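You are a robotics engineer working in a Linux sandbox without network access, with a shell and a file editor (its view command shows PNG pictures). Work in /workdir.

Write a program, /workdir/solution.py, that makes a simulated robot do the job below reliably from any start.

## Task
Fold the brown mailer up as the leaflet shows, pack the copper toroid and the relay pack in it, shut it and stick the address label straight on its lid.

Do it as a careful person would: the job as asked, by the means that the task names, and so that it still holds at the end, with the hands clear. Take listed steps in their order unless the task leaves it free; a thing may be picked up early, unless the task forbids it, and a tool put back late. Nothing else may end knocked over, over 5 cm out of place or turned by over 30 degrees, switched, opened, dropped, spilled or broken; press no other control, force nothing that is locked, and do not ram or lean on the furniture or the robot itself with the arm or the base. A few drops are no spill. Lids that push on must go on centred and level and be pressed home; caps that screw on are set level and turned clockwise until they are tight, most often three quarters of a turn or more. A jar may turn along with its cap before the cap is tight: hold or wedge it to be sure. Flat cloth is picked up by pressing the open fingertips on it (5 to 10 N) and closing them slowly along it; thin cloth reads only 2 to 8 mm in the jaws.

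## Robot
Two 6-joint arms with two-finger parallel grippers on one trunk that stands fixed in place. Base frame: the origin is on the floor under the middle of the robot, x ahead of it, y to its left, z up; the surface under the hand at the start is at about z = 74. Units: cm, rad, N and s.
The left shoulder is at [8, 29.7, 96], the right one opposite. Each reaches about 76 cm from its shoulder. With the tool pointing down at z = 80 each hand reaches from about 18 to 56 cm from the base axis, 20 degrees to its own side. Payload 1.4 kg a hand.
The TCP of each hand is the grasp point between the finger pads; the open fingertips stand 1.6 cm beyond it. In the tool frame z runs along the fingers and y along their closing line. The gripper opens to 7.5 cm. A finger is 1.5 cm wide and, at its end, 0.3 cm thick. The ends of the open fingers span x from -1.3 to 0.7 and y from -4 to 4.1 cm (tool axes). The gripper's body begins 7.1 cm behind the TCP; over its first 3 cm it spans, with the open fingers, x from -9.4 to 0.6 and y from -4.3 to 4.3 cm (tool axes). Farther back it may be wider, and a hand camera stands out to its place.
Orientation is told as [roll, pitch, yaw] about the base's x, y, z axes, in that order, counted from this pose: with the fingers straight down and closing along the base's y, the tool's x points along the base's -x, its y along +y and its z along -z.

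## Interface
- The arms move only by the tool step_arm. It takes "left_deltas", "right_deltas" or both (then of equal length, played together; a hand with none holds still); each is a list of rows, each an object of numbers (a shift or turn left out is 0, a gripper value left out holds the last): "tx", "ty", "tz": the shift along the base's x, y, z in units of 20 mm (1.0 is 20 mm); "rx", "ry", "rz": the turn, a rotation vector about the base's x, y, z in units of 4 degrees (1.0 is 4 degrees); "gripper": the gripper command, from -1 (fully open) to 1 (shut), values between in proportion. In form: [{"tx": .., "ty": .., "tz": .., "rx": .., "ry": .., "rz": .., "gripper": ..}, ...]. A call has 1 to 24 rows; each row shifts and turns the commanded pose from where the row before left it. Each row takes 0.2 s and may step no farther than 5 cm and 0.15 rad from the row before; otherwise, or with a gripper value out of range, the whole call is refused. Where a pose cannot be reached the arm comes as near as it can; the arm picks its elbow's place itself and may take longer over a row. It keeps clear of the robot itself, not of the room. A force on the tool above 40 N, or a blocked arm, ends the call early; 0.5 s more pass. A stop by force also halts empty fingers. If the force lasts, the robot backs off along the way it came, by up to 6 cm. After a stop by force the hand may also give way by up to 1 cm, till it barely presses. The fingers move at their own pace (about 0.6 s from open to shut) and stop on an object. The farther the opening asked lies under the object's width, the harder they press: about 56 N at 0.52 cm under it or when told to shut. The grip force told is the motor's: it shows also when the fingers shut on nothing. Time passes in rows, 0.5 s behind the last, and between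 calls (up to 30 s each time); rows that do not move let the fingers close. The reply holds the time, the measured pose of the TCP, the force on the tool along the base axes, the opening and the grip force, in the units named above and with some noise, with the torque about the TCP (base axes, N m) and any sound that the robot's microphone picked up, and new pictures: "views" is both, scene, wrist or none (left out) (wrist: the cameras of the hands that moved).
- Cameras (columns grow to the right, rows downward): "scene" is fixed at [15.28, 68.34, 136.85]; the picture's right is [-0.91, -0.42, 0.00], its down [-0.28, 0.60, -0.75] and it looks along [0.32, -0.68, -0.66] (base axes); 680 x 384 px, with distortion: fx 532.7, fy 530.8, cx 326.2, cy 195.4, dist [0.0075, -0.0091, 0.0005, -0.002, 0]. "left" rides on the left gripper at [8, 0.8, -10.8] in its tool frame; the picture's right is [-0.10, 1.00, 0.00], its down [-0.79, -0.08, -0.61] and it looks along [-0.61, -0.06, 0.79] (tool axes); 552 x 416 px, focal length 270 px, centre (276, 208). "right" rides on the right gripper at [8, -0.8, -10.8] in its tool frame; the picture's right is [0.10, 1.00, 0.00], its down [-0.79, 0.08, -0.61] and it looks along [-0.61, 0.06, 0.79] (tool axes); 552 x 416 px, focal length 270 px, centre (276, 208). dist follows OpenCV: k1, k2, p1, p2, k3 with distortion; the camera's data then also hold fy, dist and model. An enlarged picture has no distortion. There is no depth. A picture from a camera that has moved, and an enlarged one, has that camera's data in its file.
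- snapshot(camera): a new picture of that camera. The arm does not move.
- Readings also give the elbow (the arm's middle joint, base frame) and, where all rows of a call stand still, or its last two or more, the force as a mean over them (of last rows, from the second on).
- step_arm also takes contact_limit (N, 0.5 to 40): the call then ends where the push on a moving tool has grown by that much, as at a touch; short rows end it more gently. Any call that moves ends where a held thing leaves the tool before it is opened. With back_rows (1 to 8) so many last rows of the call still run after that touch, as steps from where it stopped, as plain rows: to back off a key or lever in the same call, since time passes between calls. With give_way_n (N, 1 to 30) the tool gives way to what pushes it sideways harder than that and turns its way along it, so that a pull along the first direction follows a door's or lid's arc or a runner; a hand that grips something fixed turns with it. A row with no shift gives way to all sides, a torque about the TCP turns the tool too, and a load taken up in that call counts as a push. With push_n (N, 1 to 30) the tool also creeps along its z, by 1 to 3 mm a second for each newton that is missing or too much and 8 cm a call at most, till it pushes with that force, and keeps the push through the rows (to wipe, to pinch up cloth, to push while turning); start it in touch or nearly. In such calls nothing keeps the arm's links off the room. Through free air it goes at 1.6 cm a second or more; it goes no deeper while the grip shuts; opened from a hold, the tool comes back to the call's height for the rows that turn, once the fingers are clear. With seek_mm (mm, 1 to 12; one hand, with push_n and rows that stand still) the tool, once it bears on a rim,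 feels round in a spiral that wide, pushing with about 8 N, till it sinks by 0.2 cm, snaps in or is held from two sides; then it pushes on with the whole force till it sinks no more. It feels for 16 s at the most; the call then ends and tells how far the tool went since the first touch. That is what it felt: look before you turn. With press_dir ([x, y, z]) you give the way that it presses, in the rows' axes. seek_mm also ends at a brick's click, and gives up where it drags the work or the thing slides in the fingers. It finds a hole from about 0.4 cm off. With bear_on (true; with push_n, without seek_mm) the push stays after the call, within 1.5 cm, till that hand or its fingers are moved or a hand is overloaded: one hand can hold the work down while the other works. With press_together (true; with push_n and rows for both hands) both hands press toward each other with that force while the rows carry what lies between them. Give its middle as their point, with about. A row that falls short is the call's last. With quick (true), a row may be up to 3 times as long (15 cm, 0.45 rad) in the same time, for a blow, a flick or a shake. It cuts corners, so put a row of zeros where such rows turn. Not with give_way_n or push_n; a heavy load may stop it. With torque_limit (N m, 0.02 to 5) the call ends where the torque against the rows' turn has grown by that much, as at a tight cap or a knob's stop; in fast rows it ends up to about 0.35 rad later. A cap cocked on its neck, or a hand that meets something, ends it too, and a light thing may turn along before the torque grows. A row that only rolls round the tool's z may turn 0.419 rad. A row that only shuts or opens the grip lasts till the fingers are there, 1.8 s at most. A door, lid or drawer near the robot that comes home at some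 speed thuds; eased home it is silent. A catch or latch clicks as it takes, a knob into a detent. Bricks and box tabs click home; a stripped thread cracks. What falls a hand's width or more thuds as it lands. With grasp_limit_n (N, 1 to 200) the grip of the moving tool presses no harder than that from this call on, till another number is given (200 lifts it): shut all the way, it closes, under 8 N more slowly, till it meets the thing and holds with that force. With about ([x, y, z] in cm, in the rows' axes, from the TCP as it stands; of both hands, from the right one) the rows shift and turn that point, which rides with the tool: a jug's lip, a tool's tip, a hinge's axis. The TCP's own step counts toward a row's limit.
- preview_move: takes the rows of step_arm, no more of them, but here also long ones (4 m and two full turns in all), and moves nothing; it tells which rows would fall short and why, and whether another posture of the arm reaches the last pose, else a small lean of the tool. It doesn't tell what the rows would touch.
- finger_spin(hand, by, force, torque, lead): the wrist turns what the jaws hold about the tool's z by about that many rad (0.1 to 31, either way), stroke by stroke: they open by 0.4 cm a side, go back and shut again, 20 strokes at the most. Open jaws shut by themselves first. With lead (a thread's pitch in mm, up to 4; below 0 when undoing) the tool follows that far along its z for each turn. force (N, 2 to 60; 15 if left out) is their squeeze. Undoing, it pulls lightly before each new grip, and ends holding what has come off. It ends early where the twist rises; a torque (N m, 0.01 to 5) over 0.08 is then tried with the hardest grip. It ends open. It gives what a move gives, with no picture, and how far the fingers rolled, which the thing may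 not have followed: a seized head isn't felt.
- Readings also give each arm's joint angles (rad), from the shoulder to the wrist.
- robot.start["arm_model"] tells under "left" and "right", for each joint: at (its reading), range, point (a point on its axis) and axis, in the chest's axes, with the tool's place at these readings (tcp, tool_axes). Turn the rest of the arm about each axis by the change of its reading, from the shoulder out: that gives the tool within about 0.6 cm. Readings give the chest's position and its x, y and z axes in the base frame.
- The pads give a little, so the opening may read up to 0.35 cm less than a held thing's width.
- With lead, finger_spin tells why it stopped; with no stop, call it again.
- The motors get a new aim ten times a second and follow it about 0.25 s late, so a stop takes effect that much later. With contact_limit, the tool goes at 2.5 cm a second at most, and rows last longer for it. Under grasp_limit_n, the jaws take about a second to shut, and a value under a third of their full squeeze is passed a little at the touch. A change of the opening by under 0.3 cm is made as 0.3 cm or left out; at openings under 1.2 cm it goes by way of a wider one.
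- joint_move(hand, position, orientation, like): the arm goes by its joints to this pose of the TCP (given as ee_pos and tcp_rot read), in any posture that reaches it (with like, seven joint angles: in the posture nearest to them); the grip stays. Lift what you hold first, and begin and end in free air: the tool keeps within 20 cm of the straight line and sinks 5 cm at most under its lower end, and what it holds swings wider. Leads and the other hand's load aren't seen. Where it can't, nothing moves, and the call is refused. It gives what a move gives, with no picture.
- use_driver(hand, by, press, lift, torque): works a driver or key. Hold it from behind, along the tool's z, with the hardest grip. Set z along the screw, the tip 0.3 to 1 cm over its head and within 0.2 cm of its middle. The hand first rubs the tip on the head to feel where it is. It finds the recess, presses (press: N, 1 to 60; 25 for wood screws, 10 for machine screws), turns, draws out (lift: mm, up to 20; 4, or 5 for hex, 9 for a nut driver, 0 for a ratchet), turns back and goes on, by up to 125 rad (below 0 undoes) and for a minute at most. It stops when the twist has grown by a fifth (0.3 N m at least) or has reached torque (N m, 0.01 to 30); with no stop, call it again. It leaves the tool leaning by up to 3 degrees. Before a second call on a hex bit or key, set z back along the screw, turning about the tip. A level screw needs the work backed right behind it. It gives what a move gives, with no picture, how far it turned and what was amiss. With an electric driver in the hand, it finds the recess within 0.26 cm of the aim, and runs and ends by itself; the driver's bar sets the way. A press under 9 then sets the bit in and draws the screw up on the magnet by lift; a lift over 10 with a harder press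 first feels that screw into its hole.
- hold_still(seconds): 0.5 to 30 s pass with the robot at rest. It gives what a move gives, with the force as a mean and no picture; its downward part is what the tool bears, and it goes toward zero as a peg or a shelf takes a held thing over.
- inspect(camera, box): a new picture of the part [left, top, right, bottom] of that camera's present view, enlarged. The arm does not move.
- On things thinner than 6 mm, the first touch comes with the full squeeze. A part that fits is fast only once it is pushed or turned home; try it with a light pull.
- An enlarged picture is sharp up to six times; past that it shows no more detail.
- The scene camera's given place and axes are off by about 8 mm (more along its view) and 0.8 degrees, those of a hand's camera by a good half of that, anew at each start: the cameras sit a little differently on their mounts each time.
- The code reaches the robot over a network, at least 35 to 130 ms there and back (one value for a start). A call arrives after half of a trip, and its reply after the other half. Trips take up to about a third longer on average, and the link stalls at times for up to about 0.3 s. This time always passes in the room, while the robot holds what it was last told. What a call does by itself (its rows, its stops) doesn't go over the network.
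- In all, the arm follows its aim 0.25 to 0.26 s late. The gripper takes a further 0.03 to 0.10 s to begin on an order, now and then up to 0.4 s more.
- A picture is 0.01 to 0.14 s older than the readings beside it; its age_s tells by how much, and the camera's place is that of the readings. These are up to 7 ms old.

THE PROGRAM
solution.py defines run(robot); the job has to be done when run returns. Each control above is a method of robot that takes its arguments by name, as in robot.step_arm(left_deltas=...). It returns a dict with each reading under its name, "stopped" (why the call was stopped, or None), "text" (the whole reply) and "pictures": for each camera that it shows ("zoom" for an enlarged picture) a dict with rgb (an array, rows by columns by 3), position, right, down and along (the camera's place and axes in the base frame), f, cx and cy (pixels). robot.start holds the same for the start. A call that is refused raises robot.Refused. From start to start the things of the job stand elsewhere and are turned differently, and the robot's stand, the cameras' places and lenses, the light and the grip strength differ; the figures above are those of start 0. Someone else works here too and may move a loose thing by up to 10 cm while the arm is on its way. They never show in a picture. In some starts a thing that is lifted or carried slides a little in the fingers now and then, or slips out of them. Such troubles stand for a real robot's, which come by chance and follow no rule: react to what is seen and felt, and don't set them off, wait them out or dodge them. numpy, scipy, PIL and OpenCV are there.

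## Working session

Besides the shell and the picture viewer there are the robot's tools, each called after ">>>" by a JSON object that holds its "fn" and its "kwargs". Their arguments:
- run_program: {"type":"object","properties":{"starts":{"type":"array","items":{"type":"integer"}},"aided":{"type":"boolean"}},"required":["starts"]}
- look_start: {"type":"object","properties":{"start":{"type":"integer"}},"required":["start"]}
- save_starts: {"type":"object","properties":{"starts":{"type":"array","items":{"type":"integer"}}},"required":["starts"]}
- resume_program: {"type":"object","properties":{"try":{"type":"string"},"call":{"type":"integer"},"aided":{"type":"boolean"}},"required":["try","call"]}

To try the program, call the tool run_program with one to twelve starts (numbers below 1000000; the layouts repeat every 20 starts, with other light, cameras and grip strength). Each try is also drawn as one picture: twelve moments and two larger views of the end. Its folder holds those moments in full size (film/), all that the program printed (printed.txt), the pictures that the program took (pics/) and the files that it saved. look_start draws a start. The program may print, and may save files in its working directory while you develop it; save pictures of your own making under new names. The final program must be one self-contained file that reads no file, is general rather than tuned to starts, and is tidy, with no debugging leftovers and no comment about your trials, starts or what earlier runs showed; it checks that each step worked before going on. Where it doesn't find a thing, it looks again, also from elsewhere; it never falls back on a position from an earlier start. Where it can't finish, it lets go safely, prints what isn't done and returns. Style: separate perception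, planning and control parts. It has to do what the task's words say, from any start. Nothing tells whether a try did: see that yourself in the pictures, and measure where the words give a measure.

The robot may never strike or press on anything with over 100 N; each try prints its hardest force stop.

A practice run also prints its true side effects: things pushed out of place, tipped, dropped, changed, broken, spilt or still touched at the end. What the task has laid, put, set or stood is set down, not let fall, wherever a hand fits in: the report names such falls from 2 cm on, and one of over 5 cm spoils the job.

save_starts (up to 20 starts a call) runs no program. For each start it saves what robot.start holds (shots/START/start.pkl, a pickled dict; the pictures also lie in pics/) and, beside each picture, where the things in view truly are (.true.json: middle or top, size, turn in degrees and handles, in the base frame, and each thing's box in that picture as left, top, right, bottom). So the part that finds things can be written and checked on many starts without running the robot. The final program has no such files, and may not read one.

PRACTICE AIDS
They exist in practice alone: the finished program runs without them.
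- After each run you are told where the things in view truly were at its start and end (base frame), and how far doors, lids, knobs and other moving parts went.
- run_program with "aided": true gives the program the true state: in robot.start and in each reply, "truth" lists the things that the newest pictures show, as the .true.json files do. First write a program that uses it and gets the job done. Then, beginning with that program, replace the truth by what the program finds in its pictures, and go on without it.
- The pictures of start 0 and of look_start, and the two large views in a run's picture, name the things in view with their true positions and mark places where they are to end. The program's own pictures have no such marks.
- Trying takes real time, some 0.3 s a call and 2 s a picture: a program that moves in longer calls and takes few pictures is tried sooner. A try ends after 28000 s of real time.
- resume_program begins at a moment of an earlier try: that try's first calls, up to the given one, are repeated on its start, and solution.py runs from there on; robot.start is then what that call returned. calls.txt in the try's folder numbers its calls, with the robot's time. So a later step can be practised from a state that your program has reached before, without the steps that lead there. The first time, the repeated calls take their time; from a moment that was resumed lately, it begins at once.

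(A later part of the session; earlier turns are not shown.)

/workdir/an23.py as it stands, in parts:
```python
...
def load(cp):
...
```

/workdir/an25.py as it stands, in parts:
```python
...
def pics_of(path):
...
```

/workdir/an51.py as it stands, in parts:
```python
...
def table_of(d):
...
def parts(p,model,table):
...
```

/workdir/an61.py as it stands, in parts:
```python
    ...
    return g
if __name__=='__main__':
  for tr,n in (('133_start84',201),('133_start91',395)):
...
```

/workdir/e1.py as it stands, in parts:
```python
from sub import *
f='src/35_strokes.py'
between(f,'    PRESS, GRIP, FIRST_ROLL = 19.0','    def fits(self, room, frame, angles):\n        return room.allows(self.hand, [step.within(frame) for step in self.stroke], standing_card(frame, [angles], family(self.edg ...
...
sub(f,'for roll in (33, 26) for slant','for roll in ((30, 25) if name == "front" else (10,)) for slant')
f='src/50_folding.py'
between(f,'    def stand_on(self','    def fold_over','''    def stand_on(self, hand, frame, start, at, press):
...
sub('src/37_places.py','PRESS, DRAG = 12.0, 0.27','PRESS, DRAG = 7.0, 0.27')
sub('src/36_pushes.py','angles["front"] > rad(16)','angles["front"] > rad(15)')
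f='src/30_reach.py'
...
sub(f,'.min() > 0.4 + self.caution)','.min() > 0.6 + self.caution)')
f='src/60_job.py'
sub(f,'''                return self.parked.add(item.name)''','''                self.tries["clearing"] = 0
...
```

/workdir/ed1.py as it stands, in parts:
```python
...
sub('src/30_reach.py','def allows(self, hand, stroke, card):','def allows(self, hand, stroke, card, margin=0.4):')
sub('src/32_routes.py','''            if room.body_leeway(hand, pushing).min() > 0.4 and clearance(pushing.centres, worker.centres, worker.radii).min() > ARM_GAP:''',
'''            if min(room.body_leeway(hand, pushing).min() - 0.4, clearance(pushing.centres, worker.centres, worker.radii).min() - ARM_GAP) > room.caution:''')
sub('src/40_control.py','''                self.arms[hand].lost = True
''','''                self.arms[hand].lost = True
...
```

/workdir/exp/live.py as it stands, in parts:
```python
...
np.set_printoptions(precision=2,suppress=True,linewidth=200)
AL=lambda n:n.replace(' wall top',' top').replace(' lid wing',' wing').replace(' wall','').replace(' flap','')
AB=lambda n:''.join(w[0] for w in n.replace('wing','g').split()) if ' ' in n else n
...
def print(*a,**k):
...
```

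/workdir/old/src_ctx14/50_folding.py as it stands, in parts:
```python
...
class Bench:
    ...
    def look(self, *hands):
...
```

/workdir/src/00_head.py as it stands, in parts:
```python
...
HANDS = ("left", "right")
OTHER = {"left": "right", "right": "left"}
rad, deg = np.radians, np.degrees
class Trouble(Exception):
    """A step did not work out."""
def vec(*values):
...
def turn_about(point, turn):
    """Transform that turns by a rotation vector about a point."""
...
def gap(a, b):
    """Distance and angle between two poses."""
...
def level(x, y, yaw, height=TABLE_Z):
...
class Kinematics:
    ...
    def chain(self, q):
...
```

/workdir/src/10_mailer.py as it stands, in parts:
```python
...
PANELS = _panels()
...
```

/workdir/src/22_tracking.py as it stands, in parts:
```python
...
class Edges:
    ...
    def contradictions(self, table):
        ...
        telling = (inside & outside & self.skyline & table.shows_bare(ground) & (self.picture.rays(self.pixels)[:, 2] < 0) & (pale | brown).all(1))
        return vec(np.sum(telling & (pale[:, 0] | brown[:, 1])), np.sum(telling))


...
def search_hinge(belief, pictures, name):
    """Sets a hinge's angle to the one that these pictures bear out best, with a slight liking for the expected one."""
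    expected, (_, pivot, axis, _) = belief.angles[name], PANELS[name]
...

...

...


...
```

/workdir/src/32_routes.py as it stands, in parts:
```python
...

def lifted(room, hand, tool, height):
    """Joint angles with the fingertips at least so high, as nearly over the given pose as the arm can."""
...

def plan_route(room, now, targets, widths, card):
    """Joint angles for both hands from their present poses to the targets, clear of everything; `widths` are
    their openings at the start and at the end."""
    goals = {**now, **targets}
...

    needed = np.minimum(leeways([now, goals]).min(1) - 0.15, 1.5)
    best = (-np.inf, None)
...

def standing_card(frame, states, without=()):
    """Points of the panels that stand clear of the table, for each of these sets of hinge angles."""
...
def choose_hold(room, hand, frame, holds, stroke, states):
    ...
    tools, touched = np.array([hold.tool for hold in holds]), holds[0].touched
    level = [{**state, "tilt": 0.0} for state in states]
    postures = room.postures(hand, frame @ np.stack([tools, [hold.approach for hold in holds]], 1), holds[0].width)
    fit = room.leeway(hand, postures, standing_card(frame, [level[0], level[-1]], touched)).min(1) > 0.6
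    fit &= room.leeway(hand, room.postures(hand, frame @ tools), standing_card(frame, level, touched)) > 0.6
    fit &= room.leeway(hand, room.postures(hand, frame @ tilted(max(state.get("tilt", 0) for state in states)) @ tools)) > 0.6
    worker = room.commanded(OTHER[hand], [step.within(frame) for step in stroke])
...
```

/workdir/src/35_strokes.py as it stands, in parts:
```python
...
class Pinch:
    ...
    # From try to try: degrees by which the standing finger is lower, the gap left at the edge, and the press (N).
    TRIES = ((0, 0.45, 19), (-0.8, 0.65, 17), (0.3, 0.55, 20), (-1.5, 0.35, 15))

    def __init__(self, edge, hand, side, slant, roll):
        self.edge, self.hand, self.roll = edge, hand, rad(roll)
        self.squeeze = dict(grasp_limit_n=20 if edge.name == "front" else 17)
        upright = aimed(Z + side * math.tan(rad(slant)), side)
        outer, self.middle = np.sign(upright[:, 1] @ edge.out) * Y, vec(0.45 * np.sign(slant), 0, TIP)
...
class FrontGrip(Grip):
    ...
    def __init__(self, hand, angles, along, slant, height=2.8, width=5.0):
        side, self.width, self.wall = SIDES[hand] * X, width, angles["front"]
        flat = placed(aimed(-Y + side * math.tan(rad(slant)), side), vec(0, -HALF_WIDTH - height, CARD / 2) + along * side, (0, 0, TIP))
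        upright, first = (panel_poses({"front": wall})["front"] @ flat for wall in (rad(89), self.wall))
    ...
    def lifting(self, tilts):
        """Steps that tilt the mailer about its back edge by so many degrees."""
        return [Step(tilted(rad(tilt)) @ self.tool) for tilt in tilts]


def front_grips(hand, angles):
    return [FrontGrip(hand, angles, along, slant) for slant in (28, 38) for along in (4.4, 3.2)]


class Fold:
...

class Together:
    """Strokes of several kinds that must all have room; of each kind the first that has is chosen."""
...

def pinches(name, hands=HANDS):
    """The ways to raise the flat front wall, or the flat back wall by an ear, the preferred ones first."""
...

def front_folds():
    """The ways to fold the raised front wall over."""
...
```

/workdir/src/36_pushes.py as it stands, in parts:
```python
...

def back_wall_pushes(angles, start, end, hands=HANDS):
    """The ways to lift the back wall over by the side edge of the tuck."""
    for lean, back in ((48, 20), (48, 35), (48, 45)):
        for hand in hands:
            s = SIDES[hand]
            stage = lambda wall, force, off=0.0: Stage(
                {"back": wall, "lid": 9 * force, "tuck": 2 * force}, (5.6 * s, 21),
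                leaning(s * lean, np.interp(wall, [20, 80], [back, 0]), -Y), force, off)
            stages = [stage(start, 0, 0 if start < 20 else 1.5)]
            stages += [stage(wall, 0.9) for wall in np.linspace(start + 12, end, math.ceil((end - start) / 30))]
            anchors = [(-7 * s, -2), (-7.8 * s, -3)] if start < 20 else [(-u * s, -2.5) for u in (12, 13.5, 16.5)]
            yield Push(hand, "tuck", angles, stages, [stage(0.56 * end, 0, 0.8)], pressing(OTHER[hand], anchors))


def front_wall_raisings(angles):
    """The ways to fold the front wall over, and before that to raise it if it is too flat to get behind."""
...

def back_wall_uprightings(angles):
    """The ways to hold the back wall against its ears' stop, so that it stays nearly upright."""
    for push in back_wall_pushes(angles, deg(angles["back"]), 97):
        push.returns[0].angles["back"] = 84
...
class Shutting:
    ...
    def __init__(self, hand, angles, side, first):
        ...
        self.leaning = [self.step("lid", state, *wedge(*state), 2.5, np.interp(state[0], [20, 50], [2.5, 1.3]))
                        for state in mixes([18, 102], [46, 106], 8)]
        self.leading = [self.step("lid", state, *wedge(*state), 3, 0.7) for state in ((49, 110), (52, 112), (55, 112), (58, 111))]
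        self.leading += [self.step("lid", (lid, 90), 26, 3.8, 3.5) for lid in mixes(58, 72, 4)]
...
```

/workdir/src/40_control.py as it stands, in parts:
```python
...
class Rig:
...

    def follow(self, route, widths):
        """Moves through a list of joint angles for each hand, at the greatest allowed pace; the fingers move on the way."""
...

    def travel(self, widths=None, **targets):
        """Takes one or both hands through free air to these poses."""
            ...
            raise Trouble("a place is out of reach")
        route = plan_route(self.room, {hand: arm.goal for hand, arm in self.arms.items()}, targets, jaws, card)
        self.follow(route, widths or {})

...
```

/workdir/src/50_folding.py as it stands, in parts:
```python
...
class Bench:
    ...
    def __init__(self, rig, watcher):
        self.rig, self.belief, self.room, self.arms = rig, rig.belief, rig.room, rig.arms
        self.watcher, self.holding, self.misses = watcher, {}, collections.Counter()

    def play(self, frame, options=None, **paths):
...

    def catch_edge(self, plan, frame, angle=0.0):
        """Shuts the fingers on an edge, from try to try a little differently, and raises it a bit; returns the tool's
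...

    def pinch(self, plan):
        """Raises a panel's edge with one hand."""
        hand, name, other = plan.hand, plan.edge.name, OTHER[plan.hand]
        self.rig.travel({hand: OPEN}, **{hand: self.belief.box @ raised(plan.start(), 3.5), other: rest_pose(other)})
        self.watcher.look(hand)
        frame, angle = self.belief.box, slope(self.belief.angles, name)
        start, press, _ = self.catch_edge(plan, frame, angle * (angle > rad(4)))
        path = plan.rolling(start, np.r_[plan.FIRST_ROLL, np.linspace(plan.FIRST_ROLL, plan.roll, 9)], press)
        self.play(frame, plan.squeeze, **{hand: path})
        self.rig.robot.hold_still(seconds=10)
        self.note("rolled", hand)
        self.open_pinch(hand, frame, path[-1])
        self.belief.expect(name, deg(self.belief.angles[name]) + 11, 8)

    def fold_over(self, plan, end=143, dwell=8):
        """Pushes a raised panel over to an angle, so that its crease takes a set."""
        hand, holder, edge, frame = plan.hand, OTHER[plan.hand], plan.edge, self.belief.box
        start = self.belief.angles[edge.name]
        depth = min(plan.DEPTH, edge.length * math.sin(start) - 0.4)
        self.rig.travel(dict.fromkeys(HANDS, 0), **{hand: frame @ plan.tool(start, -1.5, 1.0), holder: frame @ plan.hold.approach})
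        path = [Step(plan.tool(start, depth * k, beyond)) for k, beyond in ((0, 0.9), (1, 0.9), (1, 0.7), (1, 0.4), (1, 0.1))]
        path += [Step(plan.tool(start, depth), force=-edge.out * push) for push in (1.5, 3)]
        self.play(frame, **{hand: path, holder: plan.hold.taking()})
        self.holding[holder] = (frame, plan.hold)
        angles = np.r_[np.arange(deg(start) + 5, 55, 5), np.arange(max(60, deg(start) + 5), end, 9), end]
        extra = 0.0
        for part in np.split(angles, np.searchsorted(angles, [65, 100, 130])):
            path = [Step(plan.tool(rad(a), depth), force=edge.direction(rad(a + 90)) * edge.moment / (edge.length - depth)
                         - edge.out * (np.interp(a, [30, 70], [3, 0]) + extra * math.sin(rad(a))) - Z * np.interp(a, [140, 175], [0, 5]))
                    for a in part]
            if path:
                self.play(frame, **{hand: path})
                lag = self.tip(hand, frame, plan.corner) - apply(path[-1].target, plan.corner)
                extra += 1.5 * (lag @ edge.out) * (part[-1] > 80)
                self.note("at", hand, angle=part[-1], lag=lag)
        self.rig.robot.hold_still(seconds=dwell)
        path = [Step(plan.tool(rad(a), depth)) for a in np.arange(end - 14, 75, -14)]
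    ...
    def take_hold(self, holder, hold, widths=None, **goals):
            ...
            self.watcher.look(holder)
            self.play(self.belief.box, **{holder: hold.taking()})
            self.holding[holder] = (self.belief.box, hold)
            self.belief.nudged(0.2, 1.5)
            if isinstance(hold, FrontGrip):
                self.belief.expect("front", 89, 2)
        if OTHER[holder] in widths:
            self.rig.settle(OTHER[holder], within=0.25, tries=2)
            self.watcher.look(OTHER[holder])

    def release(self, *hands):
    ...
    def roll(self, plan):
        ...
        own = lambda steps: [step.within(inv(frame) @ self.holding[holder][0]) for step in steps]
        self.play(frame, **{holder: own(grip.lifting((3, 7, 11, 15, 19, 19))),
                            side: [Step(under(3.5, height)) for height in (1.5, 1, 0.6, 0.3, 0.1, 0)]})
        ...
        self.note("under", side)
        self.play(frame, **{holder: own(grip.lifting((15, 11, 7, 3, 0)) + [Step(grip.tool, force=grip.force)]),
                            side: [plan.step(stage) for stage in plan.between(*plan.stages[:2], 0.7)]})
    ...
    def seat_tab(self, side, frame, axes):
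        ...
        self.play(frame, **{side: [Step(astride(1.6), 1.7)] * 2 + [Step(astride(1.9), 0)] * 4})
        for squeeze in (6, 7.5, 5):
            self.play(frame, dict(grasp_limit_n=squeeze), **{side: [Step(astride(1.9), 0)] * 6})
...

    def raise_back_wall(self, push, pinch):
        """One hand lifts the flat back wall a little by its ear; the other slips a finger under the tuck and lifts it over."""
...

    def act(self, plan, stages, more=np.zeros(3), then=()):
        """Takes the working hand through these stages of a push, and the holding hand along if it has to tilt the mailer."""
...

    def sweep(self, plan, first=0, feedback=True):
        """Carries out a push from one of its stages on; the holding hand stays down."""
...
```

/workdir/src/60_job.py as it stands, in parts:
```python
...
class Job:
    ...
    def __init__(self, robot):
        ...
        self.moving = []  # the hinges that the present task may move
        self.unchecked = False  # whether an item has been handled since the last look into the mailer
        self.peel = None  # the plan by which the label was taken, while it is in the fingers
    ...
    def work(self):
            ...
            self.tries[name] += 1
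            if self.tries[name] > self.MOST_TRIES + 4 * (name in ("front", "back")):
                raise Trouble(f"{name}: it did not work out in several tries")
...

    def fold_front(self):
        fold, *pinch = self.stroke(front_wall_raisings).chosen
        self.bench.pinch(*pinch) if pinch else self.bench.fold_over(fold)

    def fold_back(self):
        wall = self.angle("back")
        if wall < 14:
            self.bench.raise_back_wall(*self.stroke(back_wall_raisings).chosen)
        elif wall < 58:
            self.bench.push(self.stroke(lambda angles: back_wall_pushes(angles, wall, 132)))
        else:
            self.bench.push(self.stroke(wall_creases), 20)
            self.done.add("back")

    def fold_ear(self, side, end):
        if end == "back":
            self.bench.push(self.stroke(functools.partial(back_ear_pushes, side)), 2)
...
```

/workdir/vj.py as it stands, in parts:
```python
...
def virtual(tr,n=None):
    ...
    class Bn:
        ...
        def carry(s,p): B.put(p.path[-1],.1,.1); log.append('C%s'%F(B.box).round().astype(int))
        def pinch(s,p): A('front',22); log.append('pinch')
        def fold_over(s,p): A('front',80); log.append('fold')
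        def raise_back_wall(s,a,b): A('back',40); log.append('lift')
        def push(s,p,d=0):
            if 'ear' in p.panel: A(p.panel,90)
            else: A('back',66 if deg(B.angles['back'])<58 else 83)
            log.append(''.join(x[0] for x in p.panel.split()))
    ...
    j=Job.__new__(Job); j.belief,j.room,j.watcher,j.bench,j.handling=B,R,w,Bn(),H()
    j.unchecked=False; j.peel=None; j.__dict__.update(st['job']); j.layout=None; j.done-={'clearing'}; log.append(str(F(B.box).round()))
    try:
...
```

```bash
cd /workdir && cp -r src old/src_ctx17 && cat sub.py && cat > ed10.py <<'E'
from sub import *
f='src/35_strokes.py'
sub(f,'''    TRIES = ((0, 0.45, 19), (-0.8, 0.65, 17), (0.3, 0.55, 20), (-1.5, 0.35, 15))
''','''    TRIES = ((0, 0.45, 19), (0.6, 0.65, 21), (-0.6, 0.55, 21), (1.2, 0.5, 19), (-1.2, 0.7, 20))
    SQUEEZE = dict(grasp_limit_n=20)
''')
sub(f,'''        self.squeeze = dict(grasp_limit_n=20 if edge.name == "front" else 17)
''','')
sub(f,'''        side, self.width, self.wall = SIDES[hand] * X, width, angles["front"]
''','''        side, self.hand, self.width, self.wall = SIDES[hand] * X, hand, width, angles["front"]
''')
sub(f,'''        return [Step(tilted(rad(tilt)) @ self.tool) for tilt in tilts]
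''','''        return [Step(tilted(rad(tilt)) @ self.tool) for tilt in tilts]

    def rocking(self, tilts):
        """Steps that tilt the mailer about its edge on this hand's side by so many degrees."""
        s = SIDES[self.hand]
        return [Step(turn_about(s * HALF_LENGTH * X, s * rad(tilt) * Y) @ self.tool) for tilt in tilts]
''')
sub(f,'''class Together:''','''class BaseTilt:
    """Starts the crease of the flat back wall: one hand presses that wall down, the other tilts the base up by the front wall."""

    def __init__(self, grip, tilt):
        self.hand, self.grip, self.tilt, self.hold = grip.hand, grip, tilt, None

    def fits(self, room, frame, angles):
        holder, tilts = OTHER[self.hand], np.linspace(0, self.tilt, 4)
        stroke = [Step(self.grip.approach, self.grip.width)] + self.grip.lifting(tilts)
        if not room.allows(self.hand, [step.within(frame) for step in stroke], None):
            return False
        states = [{**angles, "front": rad(89), "tilt": tilt, "back": tilt} for tilt in rad(tilts)]
        spots = [(u * SIDES[holder], 6.3) for u in (6.5, 10.5)]
        self.hold = choose_hold(room, holder, frame, presses(holder, spots, frame), stroke, states)
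        return self.hold is not None


def base_tilts(angles):
    return [BaseTilt(FrontGrip(hand, angles, *grip), tilt)
            for tilt in (56, 50) for grip in ((4.4, 38), (3.4, 48, 3.3), (2.6, 57, 3.7)) for hand in HANDS]


class Together:''')
between(f,'def pinches(','def front_folds','''def pinches(hands):
    """The ways to raise the flat front wall, the preferred ones first."""
    return [Pinch(Edge("front", (along * SIDES[hand], -10.2)), hand, SIDES[hand] * X, slant, roll)
            for roll in (30, 25) for hand in hands for slant in (0, 8, 15) for along in (3.5, 7)]


''')
f='src/36_pushes.py'
between(f,'def front_wall_raisings','def back_wall_uprightings','''def front_wall_raisings(hands, angles):
    """The ways to fold the front wall over, and before that to raise it if it is too flat to get behind."""
    return [Together(front_folds()) if angles["front"] > rad(15) else Together(front_folds(), pinches(hands))]


''')
sub(f,'def back_wall_pushes(angles, start, end, hands=HANDS):','def back_wall_pushes(angles, end):')
sub(f,'''    for lean, back in ((48, 20), (48, 35), (48, 45)):
        for hand in hands:
            s = SIDES[hand]
''','''    start = deg(angles["back"])
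    for lean, back in ((48, 20), (48, 35), (48, 45)):
        for hand, s in SIDES.items():
''')
sub(f,'''stages = [stage(start, 0, 0 if start < 20 else 1.5)]''','''stages = [stage(start, 0, np.interp(start, [7, 14], [0, 1.5]))]''')
sub(f,'''            anchors = [(-7 * s, -2), (-7.8 * s, -3)] if start < 20 else [(-u * s, -2.5) for u in (12, 13.5, 16.5)]
''','''            anchors = [(-u * s, -2.5) for u in (12, 13.5, 16.5)] + [(-7 * s, -2), (-7.8 * s, -3)] * (end < 90)
''')
sub(f,'back_wall_pushes(angles, deg(angles["back"]), 97)','back_wall_pushes(angles, 97)')
sub(f,'for state in ((49, 110), (52, 112), (55, 112), (58, 111))]','for state in ((49, 113), (52, 117), (55, 117), (58, 115))]')
sub(f,'mixes([18, 102], [46, 106], 8)','mixes([18, 102], [46, 108], 8)')
f='src/32_routes.py'
sub(f,'''    level = [{**state, "tilt": 0.0} for state in states]
''','''    tilt = max(state.get("tilt", 0) for state in states) * isinstance(holds[0], FrontGrip)
    states = [{**state, "tilt": 0.0} for state in states] if tilt else states
''')
sub(f,'[level[0], level[-1]]','[states[0], states[-1]]')
sub(f,'standing_card(frame, level, touched)','standing_card(frame, states, touched)')
sub(f,'tilted(max(state.get("tilt", 0) for state in states))','tilted(tilt)')
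f='src/50_folding.py'
between(f,'    def catch_edge','    def fold_over','''    def pinch(self, plan):
        """Shuts the fingers of one hand on a panel's edge, from try to try a little differently, and raises it."""
        hand, name, other = plan.hand, plan.edge.name, OTHER[plan.hand]
        self.rig.travel({hand: OPEN}, **{hand: self.belief.box @ raised(plan.start(), 3.5), other: rest_pose(other)})
        self.watcher.look(hand)
        frame, attempt = self.belief.box, self.misses[hand]
        angle = self.belief.angles[name] * (self.belief.angles[name] > rad(4))
        start, at = plan.start(angle, attempt), plan.standing if angle else plan.middle
        self.misses[hand] += 1
        self.rig.go(speed=1, **{hand: frame @ raised(start, 0.7 + plan.edge.length * math.sin(angle))})
        self.rig.settle(hand, within=0.1)
        if angle:
            self.rig.go(speed=0.5, **{hand: frame @ raised(start, 0.7)})
        press = self.stand_on(hand, frame, start, at, plan.TRIES[attempt % len(plan.TRIES)][2])
        self.play(frame, plan.SQUEEZE, **{hand: [Step(start, 6.0, -Z * press, at)] * 5})
        path = plan.rolling(start, plan.FIRST_ROLL * np.arange(1, 5) / 4, press + 2)
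        self.play(frame, plan.SQUEEZE, **{hand: path})
        self.note("catch", hand, attempt=attempt, press=press, squeeze=self.rig.reply[hand + "_finger_force"])
        if self.arms[hand].opening < plan.WIDTH + 0.4 or self.rig.reply[hand + "_finger_force"] < 4:
            self.open_pinch(hand, frame, path[-1])
            raise Trouble("the fingers did not catch the edge")
        path = plan.rolling(start, np.r_[plan.FIRST_ROLL, np.linspace(plan.FIRST_ROLL, plan.roll, 9)], press + 2)
        self.play(frame, plan.SQUEEZE, **{hand: path})
        self.rig.robot.hold_still(seconds=10)
        self.note("rolled", hand)
        self.open_pinch(hand, frame, path[-1])
        self.watcher.look(hand, hinges=[name])
        self.misses[hand] -= self.belief.angles[name] > angle + rad(5)

    def open_pinch(self, hand, frame, last):
        self.play(frame, **{hand: [Step(last.target, width, last.force * share, last.at)
                                   for width, share in ((last.width, 0.6), (OPEN, 0.5), (OPEN, 0.4), (OPEN, 0))]})
        self.play(frame, dict(grasp_limit_n=200), **{hand: [Step(raised(last.target, z)) for z in (0.5, 1.5, 3)]})
        self.belief.nudged(0.5, 2)

''')
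sub(f,'''        self.watcher.look(hand, hinges=[name])
        self.misses[hand] -= self.belief.angles[name] > angle + rad(5)
''','''        self.belief.expect(name, deg(angle) + 11, 8)
        self.watcher.observe([name])
        self.misses[hand] -= int(self.belief.angles[name] > angle + rad(5))
''')
between(f,'    def raise_back_wall','    def act(','''    def tilt_base(self, plan):
        """Creases the flat back wall so far that a finger gets under the tuck."""
        hand, holder = plan.hand, OTHER[plan.hand]
        self.take_hold(hand, plan.grip, {holder: 0}, **{holder: self.belief.box @ plan.hold.approach})
        frame, grip = self.holding[hand]
        self.take_down(holder, plan.hold)
        self.play(frame, **{hand: grip.lifting(np.linspace(0, plan.tilt, 14)[1:])})
        self.rig.robot.hold_still(seconds=8)
        self.note("tilted", hand)
        self.play(frame, **{hand: grip.lifting(np.linspace(plan.tilt, 24, 7)[1:])})
        self.release(holder)
        self.play(frame, **{hand: grip.lifting(np.linspace(24, 0, 7)[1:])})
        self.belief.expect("back", 22, 8)
        self.belief.nudged(0.4, 2)

''')
sub(f,'''            self.play(self.belief.box, **{holder: hold.taking()})
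            self.holding[holder] = (self.belief.box, hold)
            self.belief.nudged(0.2, 1.5)
            if isinstance(hold, FrontGrip):
                self.belief.expect("front", 89, 2)
        if OTHER[holder] in widths:
            self.rig.settle(OTHER[holder], within=0.25, tries=2)
            self.watcher.look(OTHER[holder])
''','''            self.take_down(holder, hold)
        if OTHER[holder] in widths:
            self.rig.settle(OTHER[holder], within=0.25, tries=2)
            self.watcher.look(OTHER[holder])

    def take_down(self, holder, hold):
        """Takes the holding hand from its approach to its hold."""
        self.holding[holder] = (self.belief.box, hold)
        self.play(self.belief.box, **{holder: hold.taking()})
        self.belief.nudged(0.2, 1.5)
        if isinstance(hold, FrontGrip):
            self.belief.expect("front", 89, 2)
''')
sub(f,'grip.lifting((3, 7, 11, 15, 19, 19))','grip.rocking((1.5, 3.5, 5.5, 7.5, 9, 9))')
sub(f,'grip.lifting((15, 11, 7, 3, 0))','grip.rocking((7.5, 5.5, 3.5, 1.5, 0))')
sub(f,'for squeeze in (6, 7.5, 5):','for squeeze in (6, 7.5, 10, 12):')
f='src/60_job.py'
between(f,'    def fold_front','    def fold_ear','''    def fold_front(self):
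        hands = sorted(HANDS, key=lambda hand: self.bench.misses[hand] // 3)
        fold, *pinch = self.stroke(functools.partial(front_wall_raisings, hands)).chosen
        self.bench.pinch(*pinch) if pinch else self.bench.fold_over(fold)

    def fold_back(self):
        wall = self.angle("back")
        if wall < 9:
            self.bench.tilt_base(self.stroke(base_tilts))
        elif wall < 58:
            self.bench.push(self.stroke(lambda angles: itertools.chain(back_wall_pushes(angles, 132), back_wall_pushes(angles, 85) if wall < 25 else ())))
        else:
            self.bench.push(self.stroke(wall_creases), 20)
            self.done.add("back")

''')
sub(f,'self.MOST_TRIES + 4 * (name in ("front", "back"))','self.MOST_TRIES + {"front": 20, "back": 4}.get(name, 0)')
f='src/22_tracking.py'
sub(f,'''        return vec(np.sum(telling & (pale[:, 0] | brown[:, 1])), np.sum(telling))''','''        telling &= pale[:, 1] | (self.across(colours.light, sides)[:, 1] > 0.45)
        return vec(np.sum(telling & (pale[:, 0] | brown[:, 1])), np.sum(telling))''')
E
python3 ed10.py; sed -n 110,198p src/20_belief.py
```

```text
def sub(f,a,b,n=1):
    s=open(f).read(); assert a in s,(f,a); open(f,'w').write(s.replace(a,b) if n==0 else s.replace(a,b,n))
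def between(f,a,b,new):
    s=open(f).read(); i=s.index(a); j=s.index(b,i) if b else len(s); open(f,'w').write(s[:i]+new+s[j:])
    def forget(self):
        self.mean = np.zeros(sum(self.SIZES.values()))
        self.cov = np.eye(len(self.mean))
        self.reset("scene", 0, np.r_[[0.9] * 3, [rad(0.8)] * 3])
        self.reset("hinges", 0, 2e-3)
        for hand in HANDS:
            self.hand_moved(hand)

    def reset(self, part, mean, sigma):
        index = self.part[part] if isinstance(part, str) else np.atleast_1d(part)
        self.mean[index] = mean
        self.cov[index, :] = self.cov[:, index] = 0
        self.cov[index, index] = np.square(sigma)

    def loosen(self, part, sigma):
        index = self.part[part] if isinstance(part, str) else np.atleast_1d(part)
        self.cov[index, index] += np.square(sigma)

    def hand_moved(self, hand):
        self.reset(hand + " jitter", 0, self.JITTER)

    def nudged(self, shift, turn):
        """Notes that the mailer may have slid by so many cm and degrees."""
        self.loosen("box", [shift, shift, 0, 0, 0, rad(turn)])

    def hinge(self, name):
        return self.part["hinges"][HINGES.index(name)]

    def put(self, frame, shift, turn):
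        """Takes the mailer to lie on the table in this frame, within so many cm and degrees."""
        self.reset("box", np.r_[frame[:2, 3], TABLE_Z, 0, 0, yaw_of(frame)], [shift, shift, 0.02, 1e-3, 1e-3, rad(turn)])

    def expect(self, name, angle, sigma):
        self.reset(self.hinge(name), rad(angle), rad(sigma))

    @property
    def box(self):
        state = self.mean[self.part["box"]]
        return pose(state[:3], rot(np.r_[state[3:5], 0]) @ rot(Z * state[5]))

    @property
    def angles(self):
        return dict(zip(HINGES, self.mean[self.part["hinges"]]))

    def arm_error(self, hand, basis):
        return basis @ self.mean[self.part[hand]] + self.mean[self.part[hand + " jitter"]]

    def place_camera(self, picture):
        """Sets the picture's true pose; returns its twist's Jacobian and the point that it turns about."""
        jacobian = np.zeros((6, len(self.mean)))
        if picture.source == "scene":
            picture.pose = twisted(picture.read, self.mean[self.part["scene"]])
            jacobian[:, self.part["scene"]] = np.eye(6)
            return jacobian, picture.pose[:3, 3]
        tool = twisted(picture.tool, self.arm_error(picture.source, picture.basis))
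        picture.pose = tool @ picture.mount
        jacobian[:, self.part[picture.source]] = picture.basis
        jacobian[:, self.part[picture.source + " jitter"]] = np.eye(6)
        return jacobian, tool[:3, 3]

    def take_over(self, other):
        self.mean, self.cov = other.mean.copy(), other.cov.copy()

    def copy(self):
        other = Belief()
        other.take_over(self)
        return other


def find_fingertips(picture, mount):
    """The camera's mount, shifted so that the open fingertips lie where a close-up shows them; or None."""
    corners = np.array([[0.55, s * 3.87, TIP - 0.02] for s in (-1, 1)])
    found, width = [], int(picture.size[0]) // 2
    for left in (0, width):
        bright = picture.smooth[:, left:left + width].max(2)
        finger, ground = np.percentile(bright, 3), np.percentile(bright[:len(bright) // 2], 50)
        labels = cv2.connectedComponents(cv2.morphologyEx(np.uint8(bright < 0.6 * finger + 0.4 * ground), cv2.MORPH_OPEN, disc(2)))[1]
        counts = np.bincount(labels[-1])[1:]
        if not counts.any():
            return None
        rows, columns = np.nonzero(labels == 1 + np.argmax(counts))
        found.append(vec(left + columns[rows < rows.min() + 0.005 * picture.f].mean(), rows.min() - 0.5))

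    def misses(shift):
        picture.pose = pose(shift) @ mount
        return np.r_[(picture.project(corners) - found).ravel(), shift]

    fit = least_squares(misses, np.zeros(3))
    return pose(fit.x) @ mount if np.linalg.norm(fit.x) < 2.8 and np.abs(fit.fun[:4]).max() < 0.015 * picture.f else None
```

```bash
cd /workdir && cat > ed11.py <<'E'
from sub import *
f='src/50_folding.py'
sub(f,'''        self.watcher, self.holding, self.misses = watcher, {}, collections.Counter()
''','''        self.watcher, self.holding = watcher, {}
''')
sub(f,'def pinch(self, plan):','def pinch(self, plan, attempt):')
sub(f,'''        frame, attempt = self.belief.box, self.misses[hand]
        angle = self.belief.angles[name] * (self.belief.angles[name] > rad(4))
''','''        frame, angle = self.belief.box, self.belief.angles[name] * (self.belief.angles[name] > rad(4))
''')
sub(f,'''        self.misses[hand] += 1
''','')
sub(f,'''        self.watcher.observe([name])
        self.misses[hand] -= int(self.belief.angles[name] > angle + rad(5))
''','')
f='src/60_job.py'
sub(f,'''        hands = sorted(HANDS, key=lambda hand: self.bench.misses[hand] // 3)
''','''        self.misses += self.angle("front") < self.front_was + 4
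        self.front_was = self.angle("front")
        hands = HANDS if (self.belief.box[1, 3] > -2) == (self.misses // 3 % 2 == 0) else HANDS[::-1]
''')
sub(f,'self.bench.pinch(*pinch)','self.bench.pinch(*pinch, self.misses)')
sub(f,'''        self.unchecked = False  #''','''        self.misses, self.front_was = 0, -90.0  # tries that have not raised the front wall, and its angle before the last
        self.unchecked = False  #''')
f='src/32_routes.py'
between(f,'def sweep','def lifted','''def sweep(room, route, stride, turn):
    """Tool poses of both hands on the way through a list of joint angles, in steps of a given size."""
    stages = []
    for start, end in zip(route, route[1:]):
        poses = lambda share: {hand: room.kinematics[hand].chain(start[hand] + share * (end[hand] - start[hand]))[0] for hand in HANDS}
        coarse = [poses(share) for share in np.linspace(0, 1, 5)]
        steps = np.array([gap(a[hand], b[hand]) for a, b in zip(coarse, coarse[1:]) for hand in HANDS]) / [stride, turn]
        count = max(1, math.ceil(4 * steps.max()))
        stages += [poses((i + 1) / count) for i in range(count)]
    return stages


''')
sub(f,'''    """Joint angles for both hands from their present poses to the targets, clear of everything; `widths` are
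    their openings at the start and at the end."""''','''    """Poses for both hands, row by row, from the present ones to the targets, clear of everything and slower where
    room is scant; `widths` are their openings at the start and at the end."""''')
between(f,'    needed = np.minimum','def standing_card','''    def shortfall(route):
        lacks = np.maximum(needed[:, None] - leeways(sweep(room, route, 2.0, 0.15)), 0)
        return lacks.max() + 0.03 * lacks.sum()

    def bent(route, lack):
        """The route with its corners shifted at random, for as long as that gives more room."""
        random = np.random.default_rng(0)
        route = route[:1] + [{hand: a[hand] + (b[hand] - a[hand]) * share for hand in HANDS} for a, b in zip(route, route[1:]) for share in (0.5, 1)]
        for _ in range(500):
            trial, hand, first = list(route), random.choice(list(targets)), random.integers(1, len(route) - 1)
            shift = random.normal(0, rad(random.choice([3, 8])), 6)
            for i in range(first, min(first + random.integers(1, 4), len(route) - 1)):
                trial[i] = {**route[i], hand: route[i][hand] + shift}
            lack, route = min((lack, route), (shortfall(trial), trial), key=lambda pair: pair[0])
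            if lack < 0.05:
                break
        return lack, route

    needed, best = np.minimum(leeways([now, goals]).min(1) - 0.15, 1.5), (np.inf, None)
    for route in routes():
        best = min(best, (shortfall(route), route), key=lambda pair: pair[0])
        if best[0] == 0:
            break
    lack, route = best if best[0] < 0.15 else bent(best[1], best[0])
    if lack > 0.8:
        raise Trouble("no clear way for the hands")
    stages = sweep(room, route, 1.2, 0.037)
    paces, rows = 1 + np.digitize(minimum_filter1d(leeways(stages).min(0), 5), [2, 3.5]), [-1]
    while rows[-1] < len(stages) - 1:
        rows.append(min(rows[-1] + paces[rows[-1] + 1], len(stages) - 1))
    return [stages[row] for row in rows[1:]]


''')
f='src/40_control.py'
between(f,'    def follow','    def travel','''    def follow(self, stages, hands, widths):
        """Moves these hands through a list of poses; the fingers move on the way."""
        self.play({hand: [Step(stage[hand], widths.get(hand) if index >= len(stages) // 3 else None) for index, stage in enumerate(stages)]
                   for hand in hands})

    def rise(self, hand, height):
        now = {other: self.room.postures(other, arm.goal).q for other, arm in self.arms.items()}
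        self.follow(sweep(self.room, [now, {**now, hand: lifted(self.room, hand, self.arms[hand].goal, height)}], 3.5, 0.11), [hand], {})

''')
sub(f,'''        route = plan_route(self.room, {hand: arm.goal for hand, arm in self.arms.items()}, targets, jaws, card)
        self.follow(route, widths or {})''','''        stages = plan_route(self.room, {hand: arm.goal for hand, arm in self.arms.items()}, targets, jaws, card)
        self.follow(stages, [hand for hand in HANDS if hand in targets or hand in (widths or {})], widths or {})''')
f='vj.py'
sub(f,"def pinch(s,p):","def pinch(s,p,a):")
sub(f,"def raise_back_wall(s,a,b): A('back',40); log.append('lift')","def tilt_base(s,p): A('back',18); log.append('tilt%d/%d'%(p.tilt,deg(np.arccos(-p.grip.tool[2,2]))))")
sub(f,"else: A('back',66 if deg(B.angles['back'])<58 else 83)","else: A('back',40 if p.stages[-1].angles['back']==85 else 64 if deg(B.angles['back'])<58 else 83)")
sub(f,"j.unchecked=False;","j.unchecked=False; j.misses=0; j.front_was=-90;")
E
python3 ed11.py; grep -n "import\|sweep(" src/*.py | grep -v "self.sweep\|def sweep" | head -30; cat an0.py | head
```

```text
src/00_head.py:2:import collections
src/00_head.py:3:import contextlib
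src/00_head.py:4:import copy
src/00_head.py:5:import functools
src/00_head.py:6:import itertools
src/00_head.py:7:import math
src/00_head.py:8:import re
src/00_head.py:9:import types
src/00_head.py:11:import cv2
src/00_head.py:12:import numpy as np
src/00_head.py:13:from scipy.optimize import least_squares
src/00_head.py:14:from scipy.sparse import csr_matrix
src/00_head.py:15:from scipy.sparse.csgraph import dijkstra
src/00_head.py:16:from scipy.spatial import cKDTree
src/00_head.py:17:from scipy.spatial.transform import Rotation
src/32_routes.py:65:        lacks = np.maximum(needed[:, None] - leeways(sweep(room, route, 2.0, 0.15)), 0)
src/32_routes.py:90:    stages = sweep(room, route, 1.2, 0.037)
src/40_control.py:186:        self.follow(sweep(self.room, [now, {**now, hand: lifted(self.room, hand, self.arms[hand].goal, height)}], 3.5, 0.11), [hand], {})
import pickle,glob,time,sys
for f in sorted(glob.glob('src/*.py')): exec(open(f).read())
np.set_printoptions(precision=1,suppress=True,linewidth=200)
st=pickle.load(open('shots/14/start.pkl','rb')); room=Room({h:Kinematics(st,h) for h in HANDS},Belief())
```

```bash
cd /workdir && sed -i 's/^from scipy.optimize import least_squares/from scipy.ndimage import minimum_filter1d\nfrom scipy.optimize import least_squares/' src/00_head.py && python3 - <<'E'
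from sub import *
between('an61.py','        route=plan_route',"        for h in HANDS: print(h,detail",'''        t0=time.time(); tools=plan_route(R,now,targets,dict(left=(0,0),right=(0,0)),card); print(len(tools),time.time()-t0)
''')
E
python3 an61.py | grep -v "^ \|now"; (python3 vj.py 133_start80 133_start81 133_start83 133_start84 133_start85 133_start86 133_start87 133_start91 133_start95 133_start97 133_start99 133_start114 > vj1.txt 2>&1 &)
cat > an62.py <<'E'
# benchmark of reassess on stored observations
exec(open('an51.py').read().split("if __name__")[0])
AL=lambda n:n.replace(' wall top',' top').replace(' lid wing',' wing').replace(' wall','').replace(' flap','')
def cases(pat):
    for f in sorted(glob.glob(pat)):
        D=pickle.load(open(f,'rb'))
        yield f,D['hinges'],D['locked'],{AL(n):t['now'] for n,t in D['truth'].items() if 'now' in t}
def profile(f,name):
    P,B,T=pics_of(f); tb=table_of(os.path.dirname(f)); trial=B.copy(); fit_mailer(trial,P); _,pivot,axis,_=PANELS[name]
    carried = OUTLINE.carries[OUTLINE.panel, HINGES.index(name)] & (np.linalg.norm(np.cross(OUTLINE.points - pivot, axis), axis=1) > 0.4)
    print(f,'expected',deg(B.angles[name]),'fit',deg(trial.angles[name]))
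    for a in range(-6,116,8):
        M=Model(trial.box,{**trial.angles,name:rad(a)})
        print(a,[round(Edges(p,M,carried).support()) for p in P],[round(Edges(p,M).support()) for p in P],[tuple(Edges(p,M).contradictions(tb).astype(int)) for p in P])
if __name__=='__main__': profile(sys.argv[1],sys.argv[2])
E
python3 an62.py runs/133_start83/k080_obs.pkl front | sed 's/np.int64//g'; python3 mont.py v/a.jpg 3 550 runs/133_start83/s080_obs_*.jpg
```

```text
133_start84 [ 37.5  -3.2 -91.9] right
47 9.129558324813843
left [17.95 18.23 18.53 18.87 19.26 19.69 20.17 20.13 18.93 17.66 15.95 14.86 13.73 12.23 10.58  9.2   8.57  7.69  6.89  6.07  5.02  4.4   3.83  3.34  2.9   2.46  2.04  1.63  1.25  1.47  1.71  1.98  2.2
right [18.12 18.59 18.63 18.45 18.29 18.17 18.1  17.95 17.77 17.84 18.15 18.48 18.89 19.09 19.12 19.3  19.45 19.62 19.82 20.05 20.31 19.72 19.17 18.67 18.22 17.83 17.49 17.21 16.96 16.01 15.09 14.2  13.35
133_start91 [ 37.9  -2.5 -95.1] right
43 10.218893051147461
left [17.43 17.31 17.05 16.6  16.48 16.65 17.17 17.83 18.56 19.35 19.9  20.49 20.79 21.1  21.42 21.75 20.79 19.85 18.92 18.01 17.12 16.25 15.42 14.63 13.22 12.52 12.57 12.89 12.   11.08 10.22  9.37  8.54
right [17.22 16.37 15.54 14.77 14.04 13.4  12.82 12.88 13.12 13.51 13.86 14.27 14.49 14.73 14.98 15.23 15.21 15.22 15.27 15.37 15.49 15.63 15.79 15.99 16.49 16.7  16.6  16.58 16.65 15.75 13.93 12.25 10.8
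runs/133_start83/k080_obs.pkl expected 11.118681719917928 fit 0.7297633976353403
-6 [-45, 2, 4] [-15, 140, 149] [((67), (238)), ((0), (180)), ((0), (171))]
2 [-44, 2, 5] [-13, 140, 150] [((68), (239)), ((0), (180)), ((0), (171))]
10 [-45, -3, -3] [-14, 134, 139] [((67), (238)), ((0), (181)), ((0), (172))]
18 [-49, -8, -11] [-17, 128, 131] [((68), (239)), ((0), (180)), ((0), (169))]
26 [-50, -14, -20] [-19, 121, 123] [((69), (240)), ((1), (179)), ((3), (171))]
34 [-51, -16, -23] [-29, 112, 112] [((69), (241)), ((3), (180)), ((5), (171))]
42 [-52, -25, -25] [-32, 105, 111] [((70), (242)), ((5), (180)), ((7), (172))]
50 [-52, -29, -30] [-25, 100, 106] [((69), (241)), ((6), (181)), ((6), (170))]
58 [-53, -31, -31] [-25, 101, 107] [((68), (239)), ((4), (178)), ((5), (168))]
66 [-56, -34, -34] [-27, 97, 104] [((71), (241)), ((2), (174)), ((7), (168))]
74 [-57, -33, -35] [-32, 97, 104] [((117), (287)), ((0), (173)), ((1), (158))]
82 [-17, 0, -4] [-41, 134, 142] [((168), (340)), ((71), (255)), ((70), (254))]
90 [-22, -14, -13] [-46, 121, 133] [((165), (337)), ((70), (250)), ((76), (247))]
98 [-19, -17, -18] [-43, 118, 128] [((164), (336)), ((70), (249)), ((76), (244))]
106 [-20, -16, -18] [-43, 118, 128] [((163), (335)), ((70), (249)), ((76), (244))]
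114 [-19, -17, -17] [-42, 117, 129] [((163), (335)), ((70), (249)), ((76), (244))]
```

View /workdir/v/a.jpg

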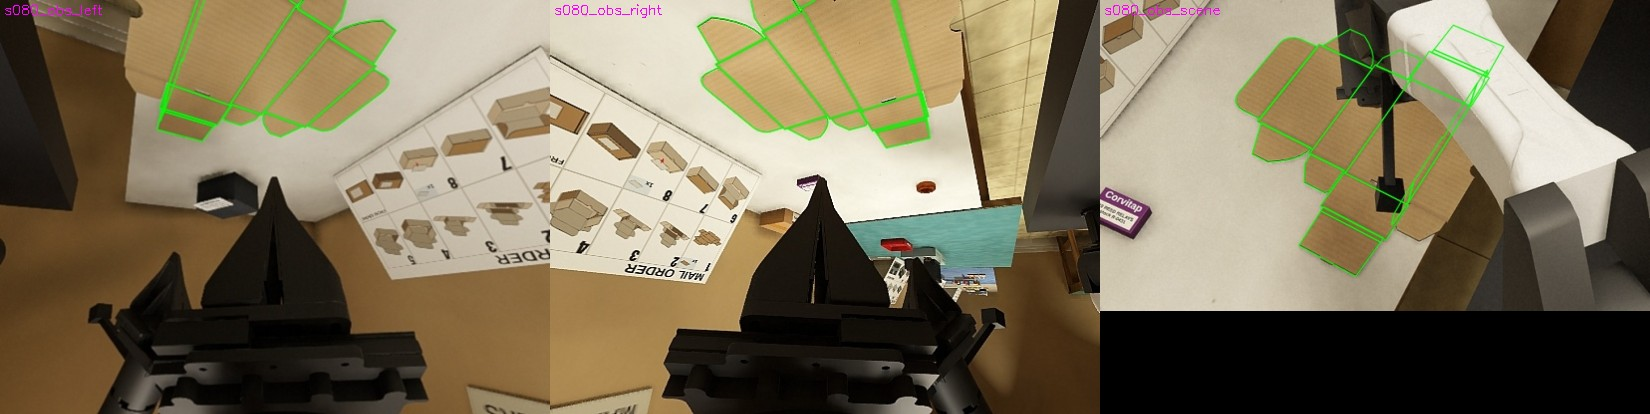

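```bash
cd /workdir && cat > an63.py <<'E'
exec(open('an62.py').read().split("if __name__")[0])
P,B,T=pics_of('runs/133_start83/k080_obs.pkl'); tb=table_of('runs/133_start83'); fit_mailer(B,P); M=Model(B.box,B.angles)
out=[]
for p in P[:2]:
    r,e,x=parts(p,M,tb); print(r); im=p.rgb[...,::-1].copy(); t,pale,brown,sides=x
    for k in np.flatnonzero(t):
        for j in (0,1):
            q=e.pixels[k]+e.normals[k]*sides[k,j]; bad=pale[k,0] if j==0 else brown[k,1]
            cv2.circle(im,tuple(map(int,q)),1,(0,0,255) if bad else (0,255,0),-1)
    c=p.colours; out.append(np.hstack([im,np.uint8(np.dstack([c.pale,c.brown,c.card])*255)]))
cv2.imwrite('v/a.jpg',np.vstack(out))
E
python3 an63.py; cat vj1.txt
```

```text
Traceback (most recent call last):
  File "/workdir/an63.py", line 1, in <module>
    exec(open('an62.py').read().split("if __name__")[0])
    ~~~~^^^^^^^^^^^^^^^^^^^^^^^^^^^^^^^^^^^^^^^^^^^^^^^^
  File "<string>", line 2
    exec(open('an51.py').read().split("
                                      ^
SyntaxError: unterminated string literal (detected at line 2)
```

View /workdir/v/a.jpg

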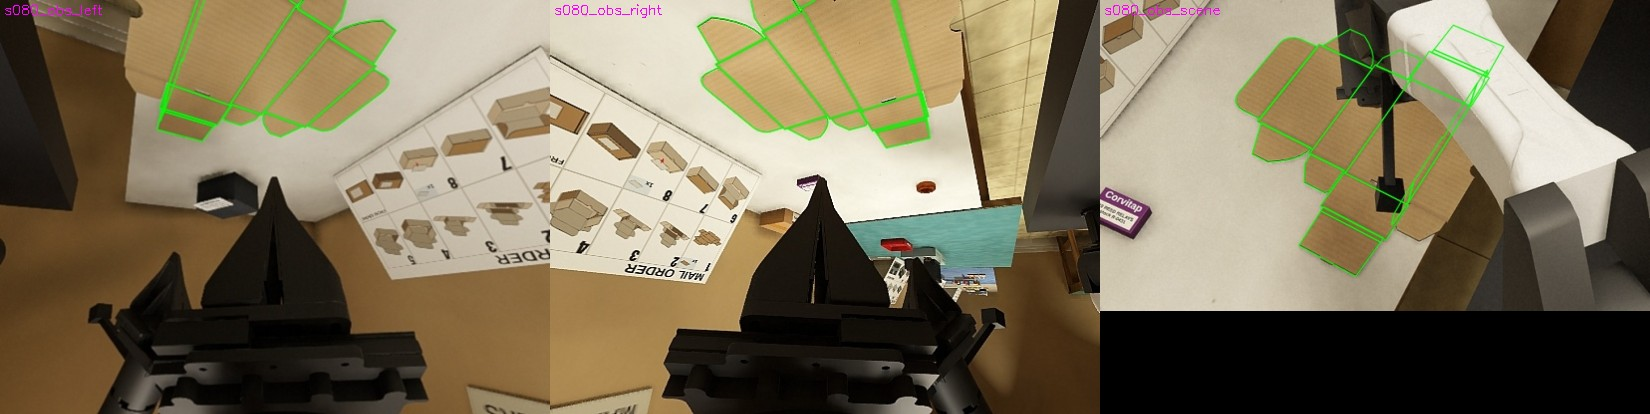

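```bash
cd /workdir && sed -i "1s/.*/exec(open('an62.py').read().rsplit(\"if __name__\",1)[0])/" an63.py && python3 an63.py; cat vj1.txt
```

```text
[ 67   1 239]
[  0   0 180]Traceback (most recent call last):
  File "/workdir/an63.py", line 11, in <module>
    cv2.imwrite('v/a.jpg',np.vstack(out))
                          ~~~~~~~~~^^^^^
    return _nx.concatenate(arrs, 0, dtype=dtype, casting=casting)
           ~~~~~~~~~~~~~~~^^^^^^^^^^^^^^^^^^^^^^^^^^^^^^^^^^^^^^^
ValueError: all the input array dimensions except for the concatenation axis must match exactly, but along dimension 1, the array at index 0 has size 1360 and the array at index 1 has size 1104
```

View /workdir/v/a.jpg

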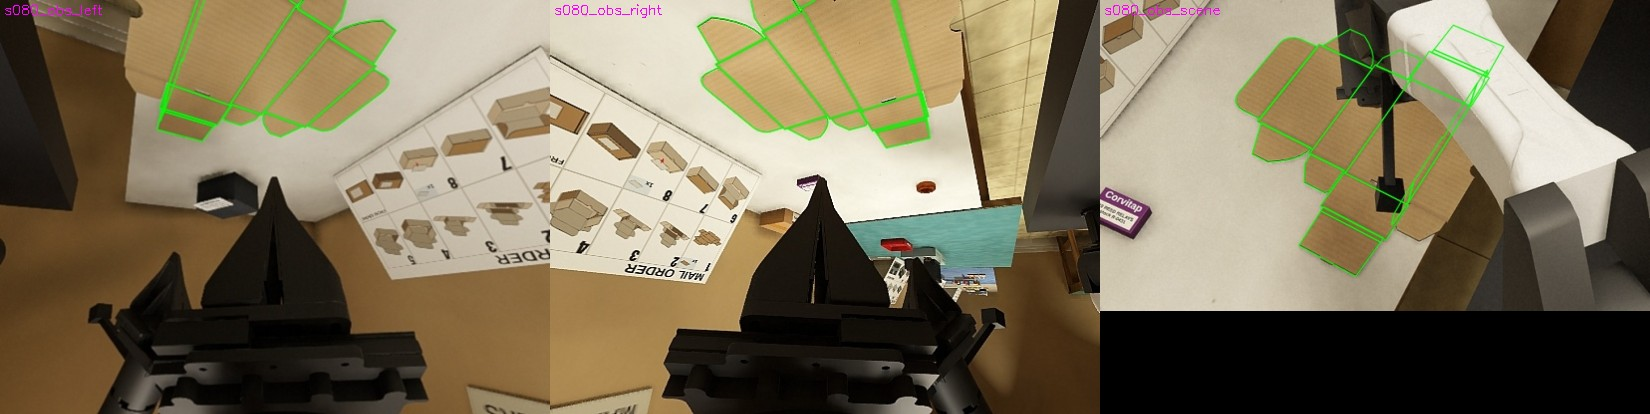

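```bash
cd /workdir && grep -n "class Kinematics" -A48 src/00_head.py | head -70; cat vj1.txt
```

```text
126:class Kinematics:
127-    """Forward and inverse kinematics of one arm, in the base frame."""
128-
129-    JOINTS = [0, 1, 3, 4, 5, 6]
130-    STIFFNESS = vec(80, 80, 80, 10, 10, 10) * 100  # N cm / rad
131-    FLEX = 0.14  # share of a joint's give that its reading does not show
132-    LONGEST_LEAD = 9.5  # with its command farther off, an arm counts as blocked
133-
134-    def __init__(self, start, hand):
135-        model = start["arm_model"][hand]
136-        chest = pose(start["chest position"], np.array(start["chest axes"]).T)
137-        pick = lambda key: np.array(model[key], float)[self.JOINTS]
138-        self.hand = hand
139-        self.rest = pick("at")
140-        self.limits = pick("range")
141-        self.points = apply(chest, pick("point"))
142-        self.axes = np.array([unit(chest[:3, :3] @ a) for a in pick("axis")])
143-        tool = Rotation.from_matrix(np.array(model["tool_axes"]).T).as_matrix()
144-        self.tool = chest @ pose(model["tcp"], tool)
145-
146-    def angles(self, reply):
147-        return np.array(reply[self.hand + "_joint angles"])[self.JOINTS]
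148-
149-    def chain(self, q):
150-        """Tool pose, and a point and the axis of each joint."""
151-        t, points, axes = np.eye(4), [], []
152-        for point, axis, turn in zip(self.points, self.axes, q - self.rest):
153-            points.append(apply(t, point))
154-            axes.append(t[:3, :3] @ axis)
155-            t = t @ turn_about(point, axis * turn)
156-        return t @ self.tool, np.array(points), np.array(axes)
157-
158-    def jacobian(self, q):
159-        tool, points, axes = self.chain(q)
160-        return tool, np.vstack([np.cross(axes, tool[:3, 3] - points).T, axes.T])
161-
162-    def solve(self, target, seed, steps=30):
163-        """Joint angles nearest to the target within the limits, and the miss in cm."""
164-        q = np.array(seed, float)
165-        weight = vec(1, 1, 1, 15, 15, 15)
166-        for _ in range(steps):
167-            tool, jac = self.jacobian(q)
168-            miss = weight * np.r_[target[:3, 3] - tool[:3, 3], rotvec(target[:3, :3] @ tool[:3, :3].T)]
169-            if np.linalg.norm(miss) < 0.01:
170-                break
171-            jac = jac * weight[:, None]
172-            step = np.linalg.solve(jac.T @ jac + 0.5 * np.eye(6), jac.T @ miss)
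173-            step *= min(1.0, 0.5 / np.abs(step).max())
174-            q = np.clip(q + step, *self.limits.T)
Traceback (most recent call last):
  File "/workdir/vj.py", line 58, in <module>
    virtual(*[int(x) if x.isdigit() else x for x in a.split(':')])
    ~~~~~~~^^^^^^^^^^^^^^^^^^^^^^^^^^^^^^^^^^^^^^^^^^^^^^^^^^^^^^^
  File "/workdir/vj.py", line 50, in virtual
    t1=time.time(); j.tries[t[0]]+=1; j.moving=[]; t[1]()
                                                   ~~~~^^
  File "<string>", line 137, in clear_the_way
  File "<string>", line 126, in __init__
  File "<string>", line 40, in best_frame
  File "<string>", line 126, in <lambda>
TypeError: front_wall_raisings() missing 1 required positional argument: 'angles'
```

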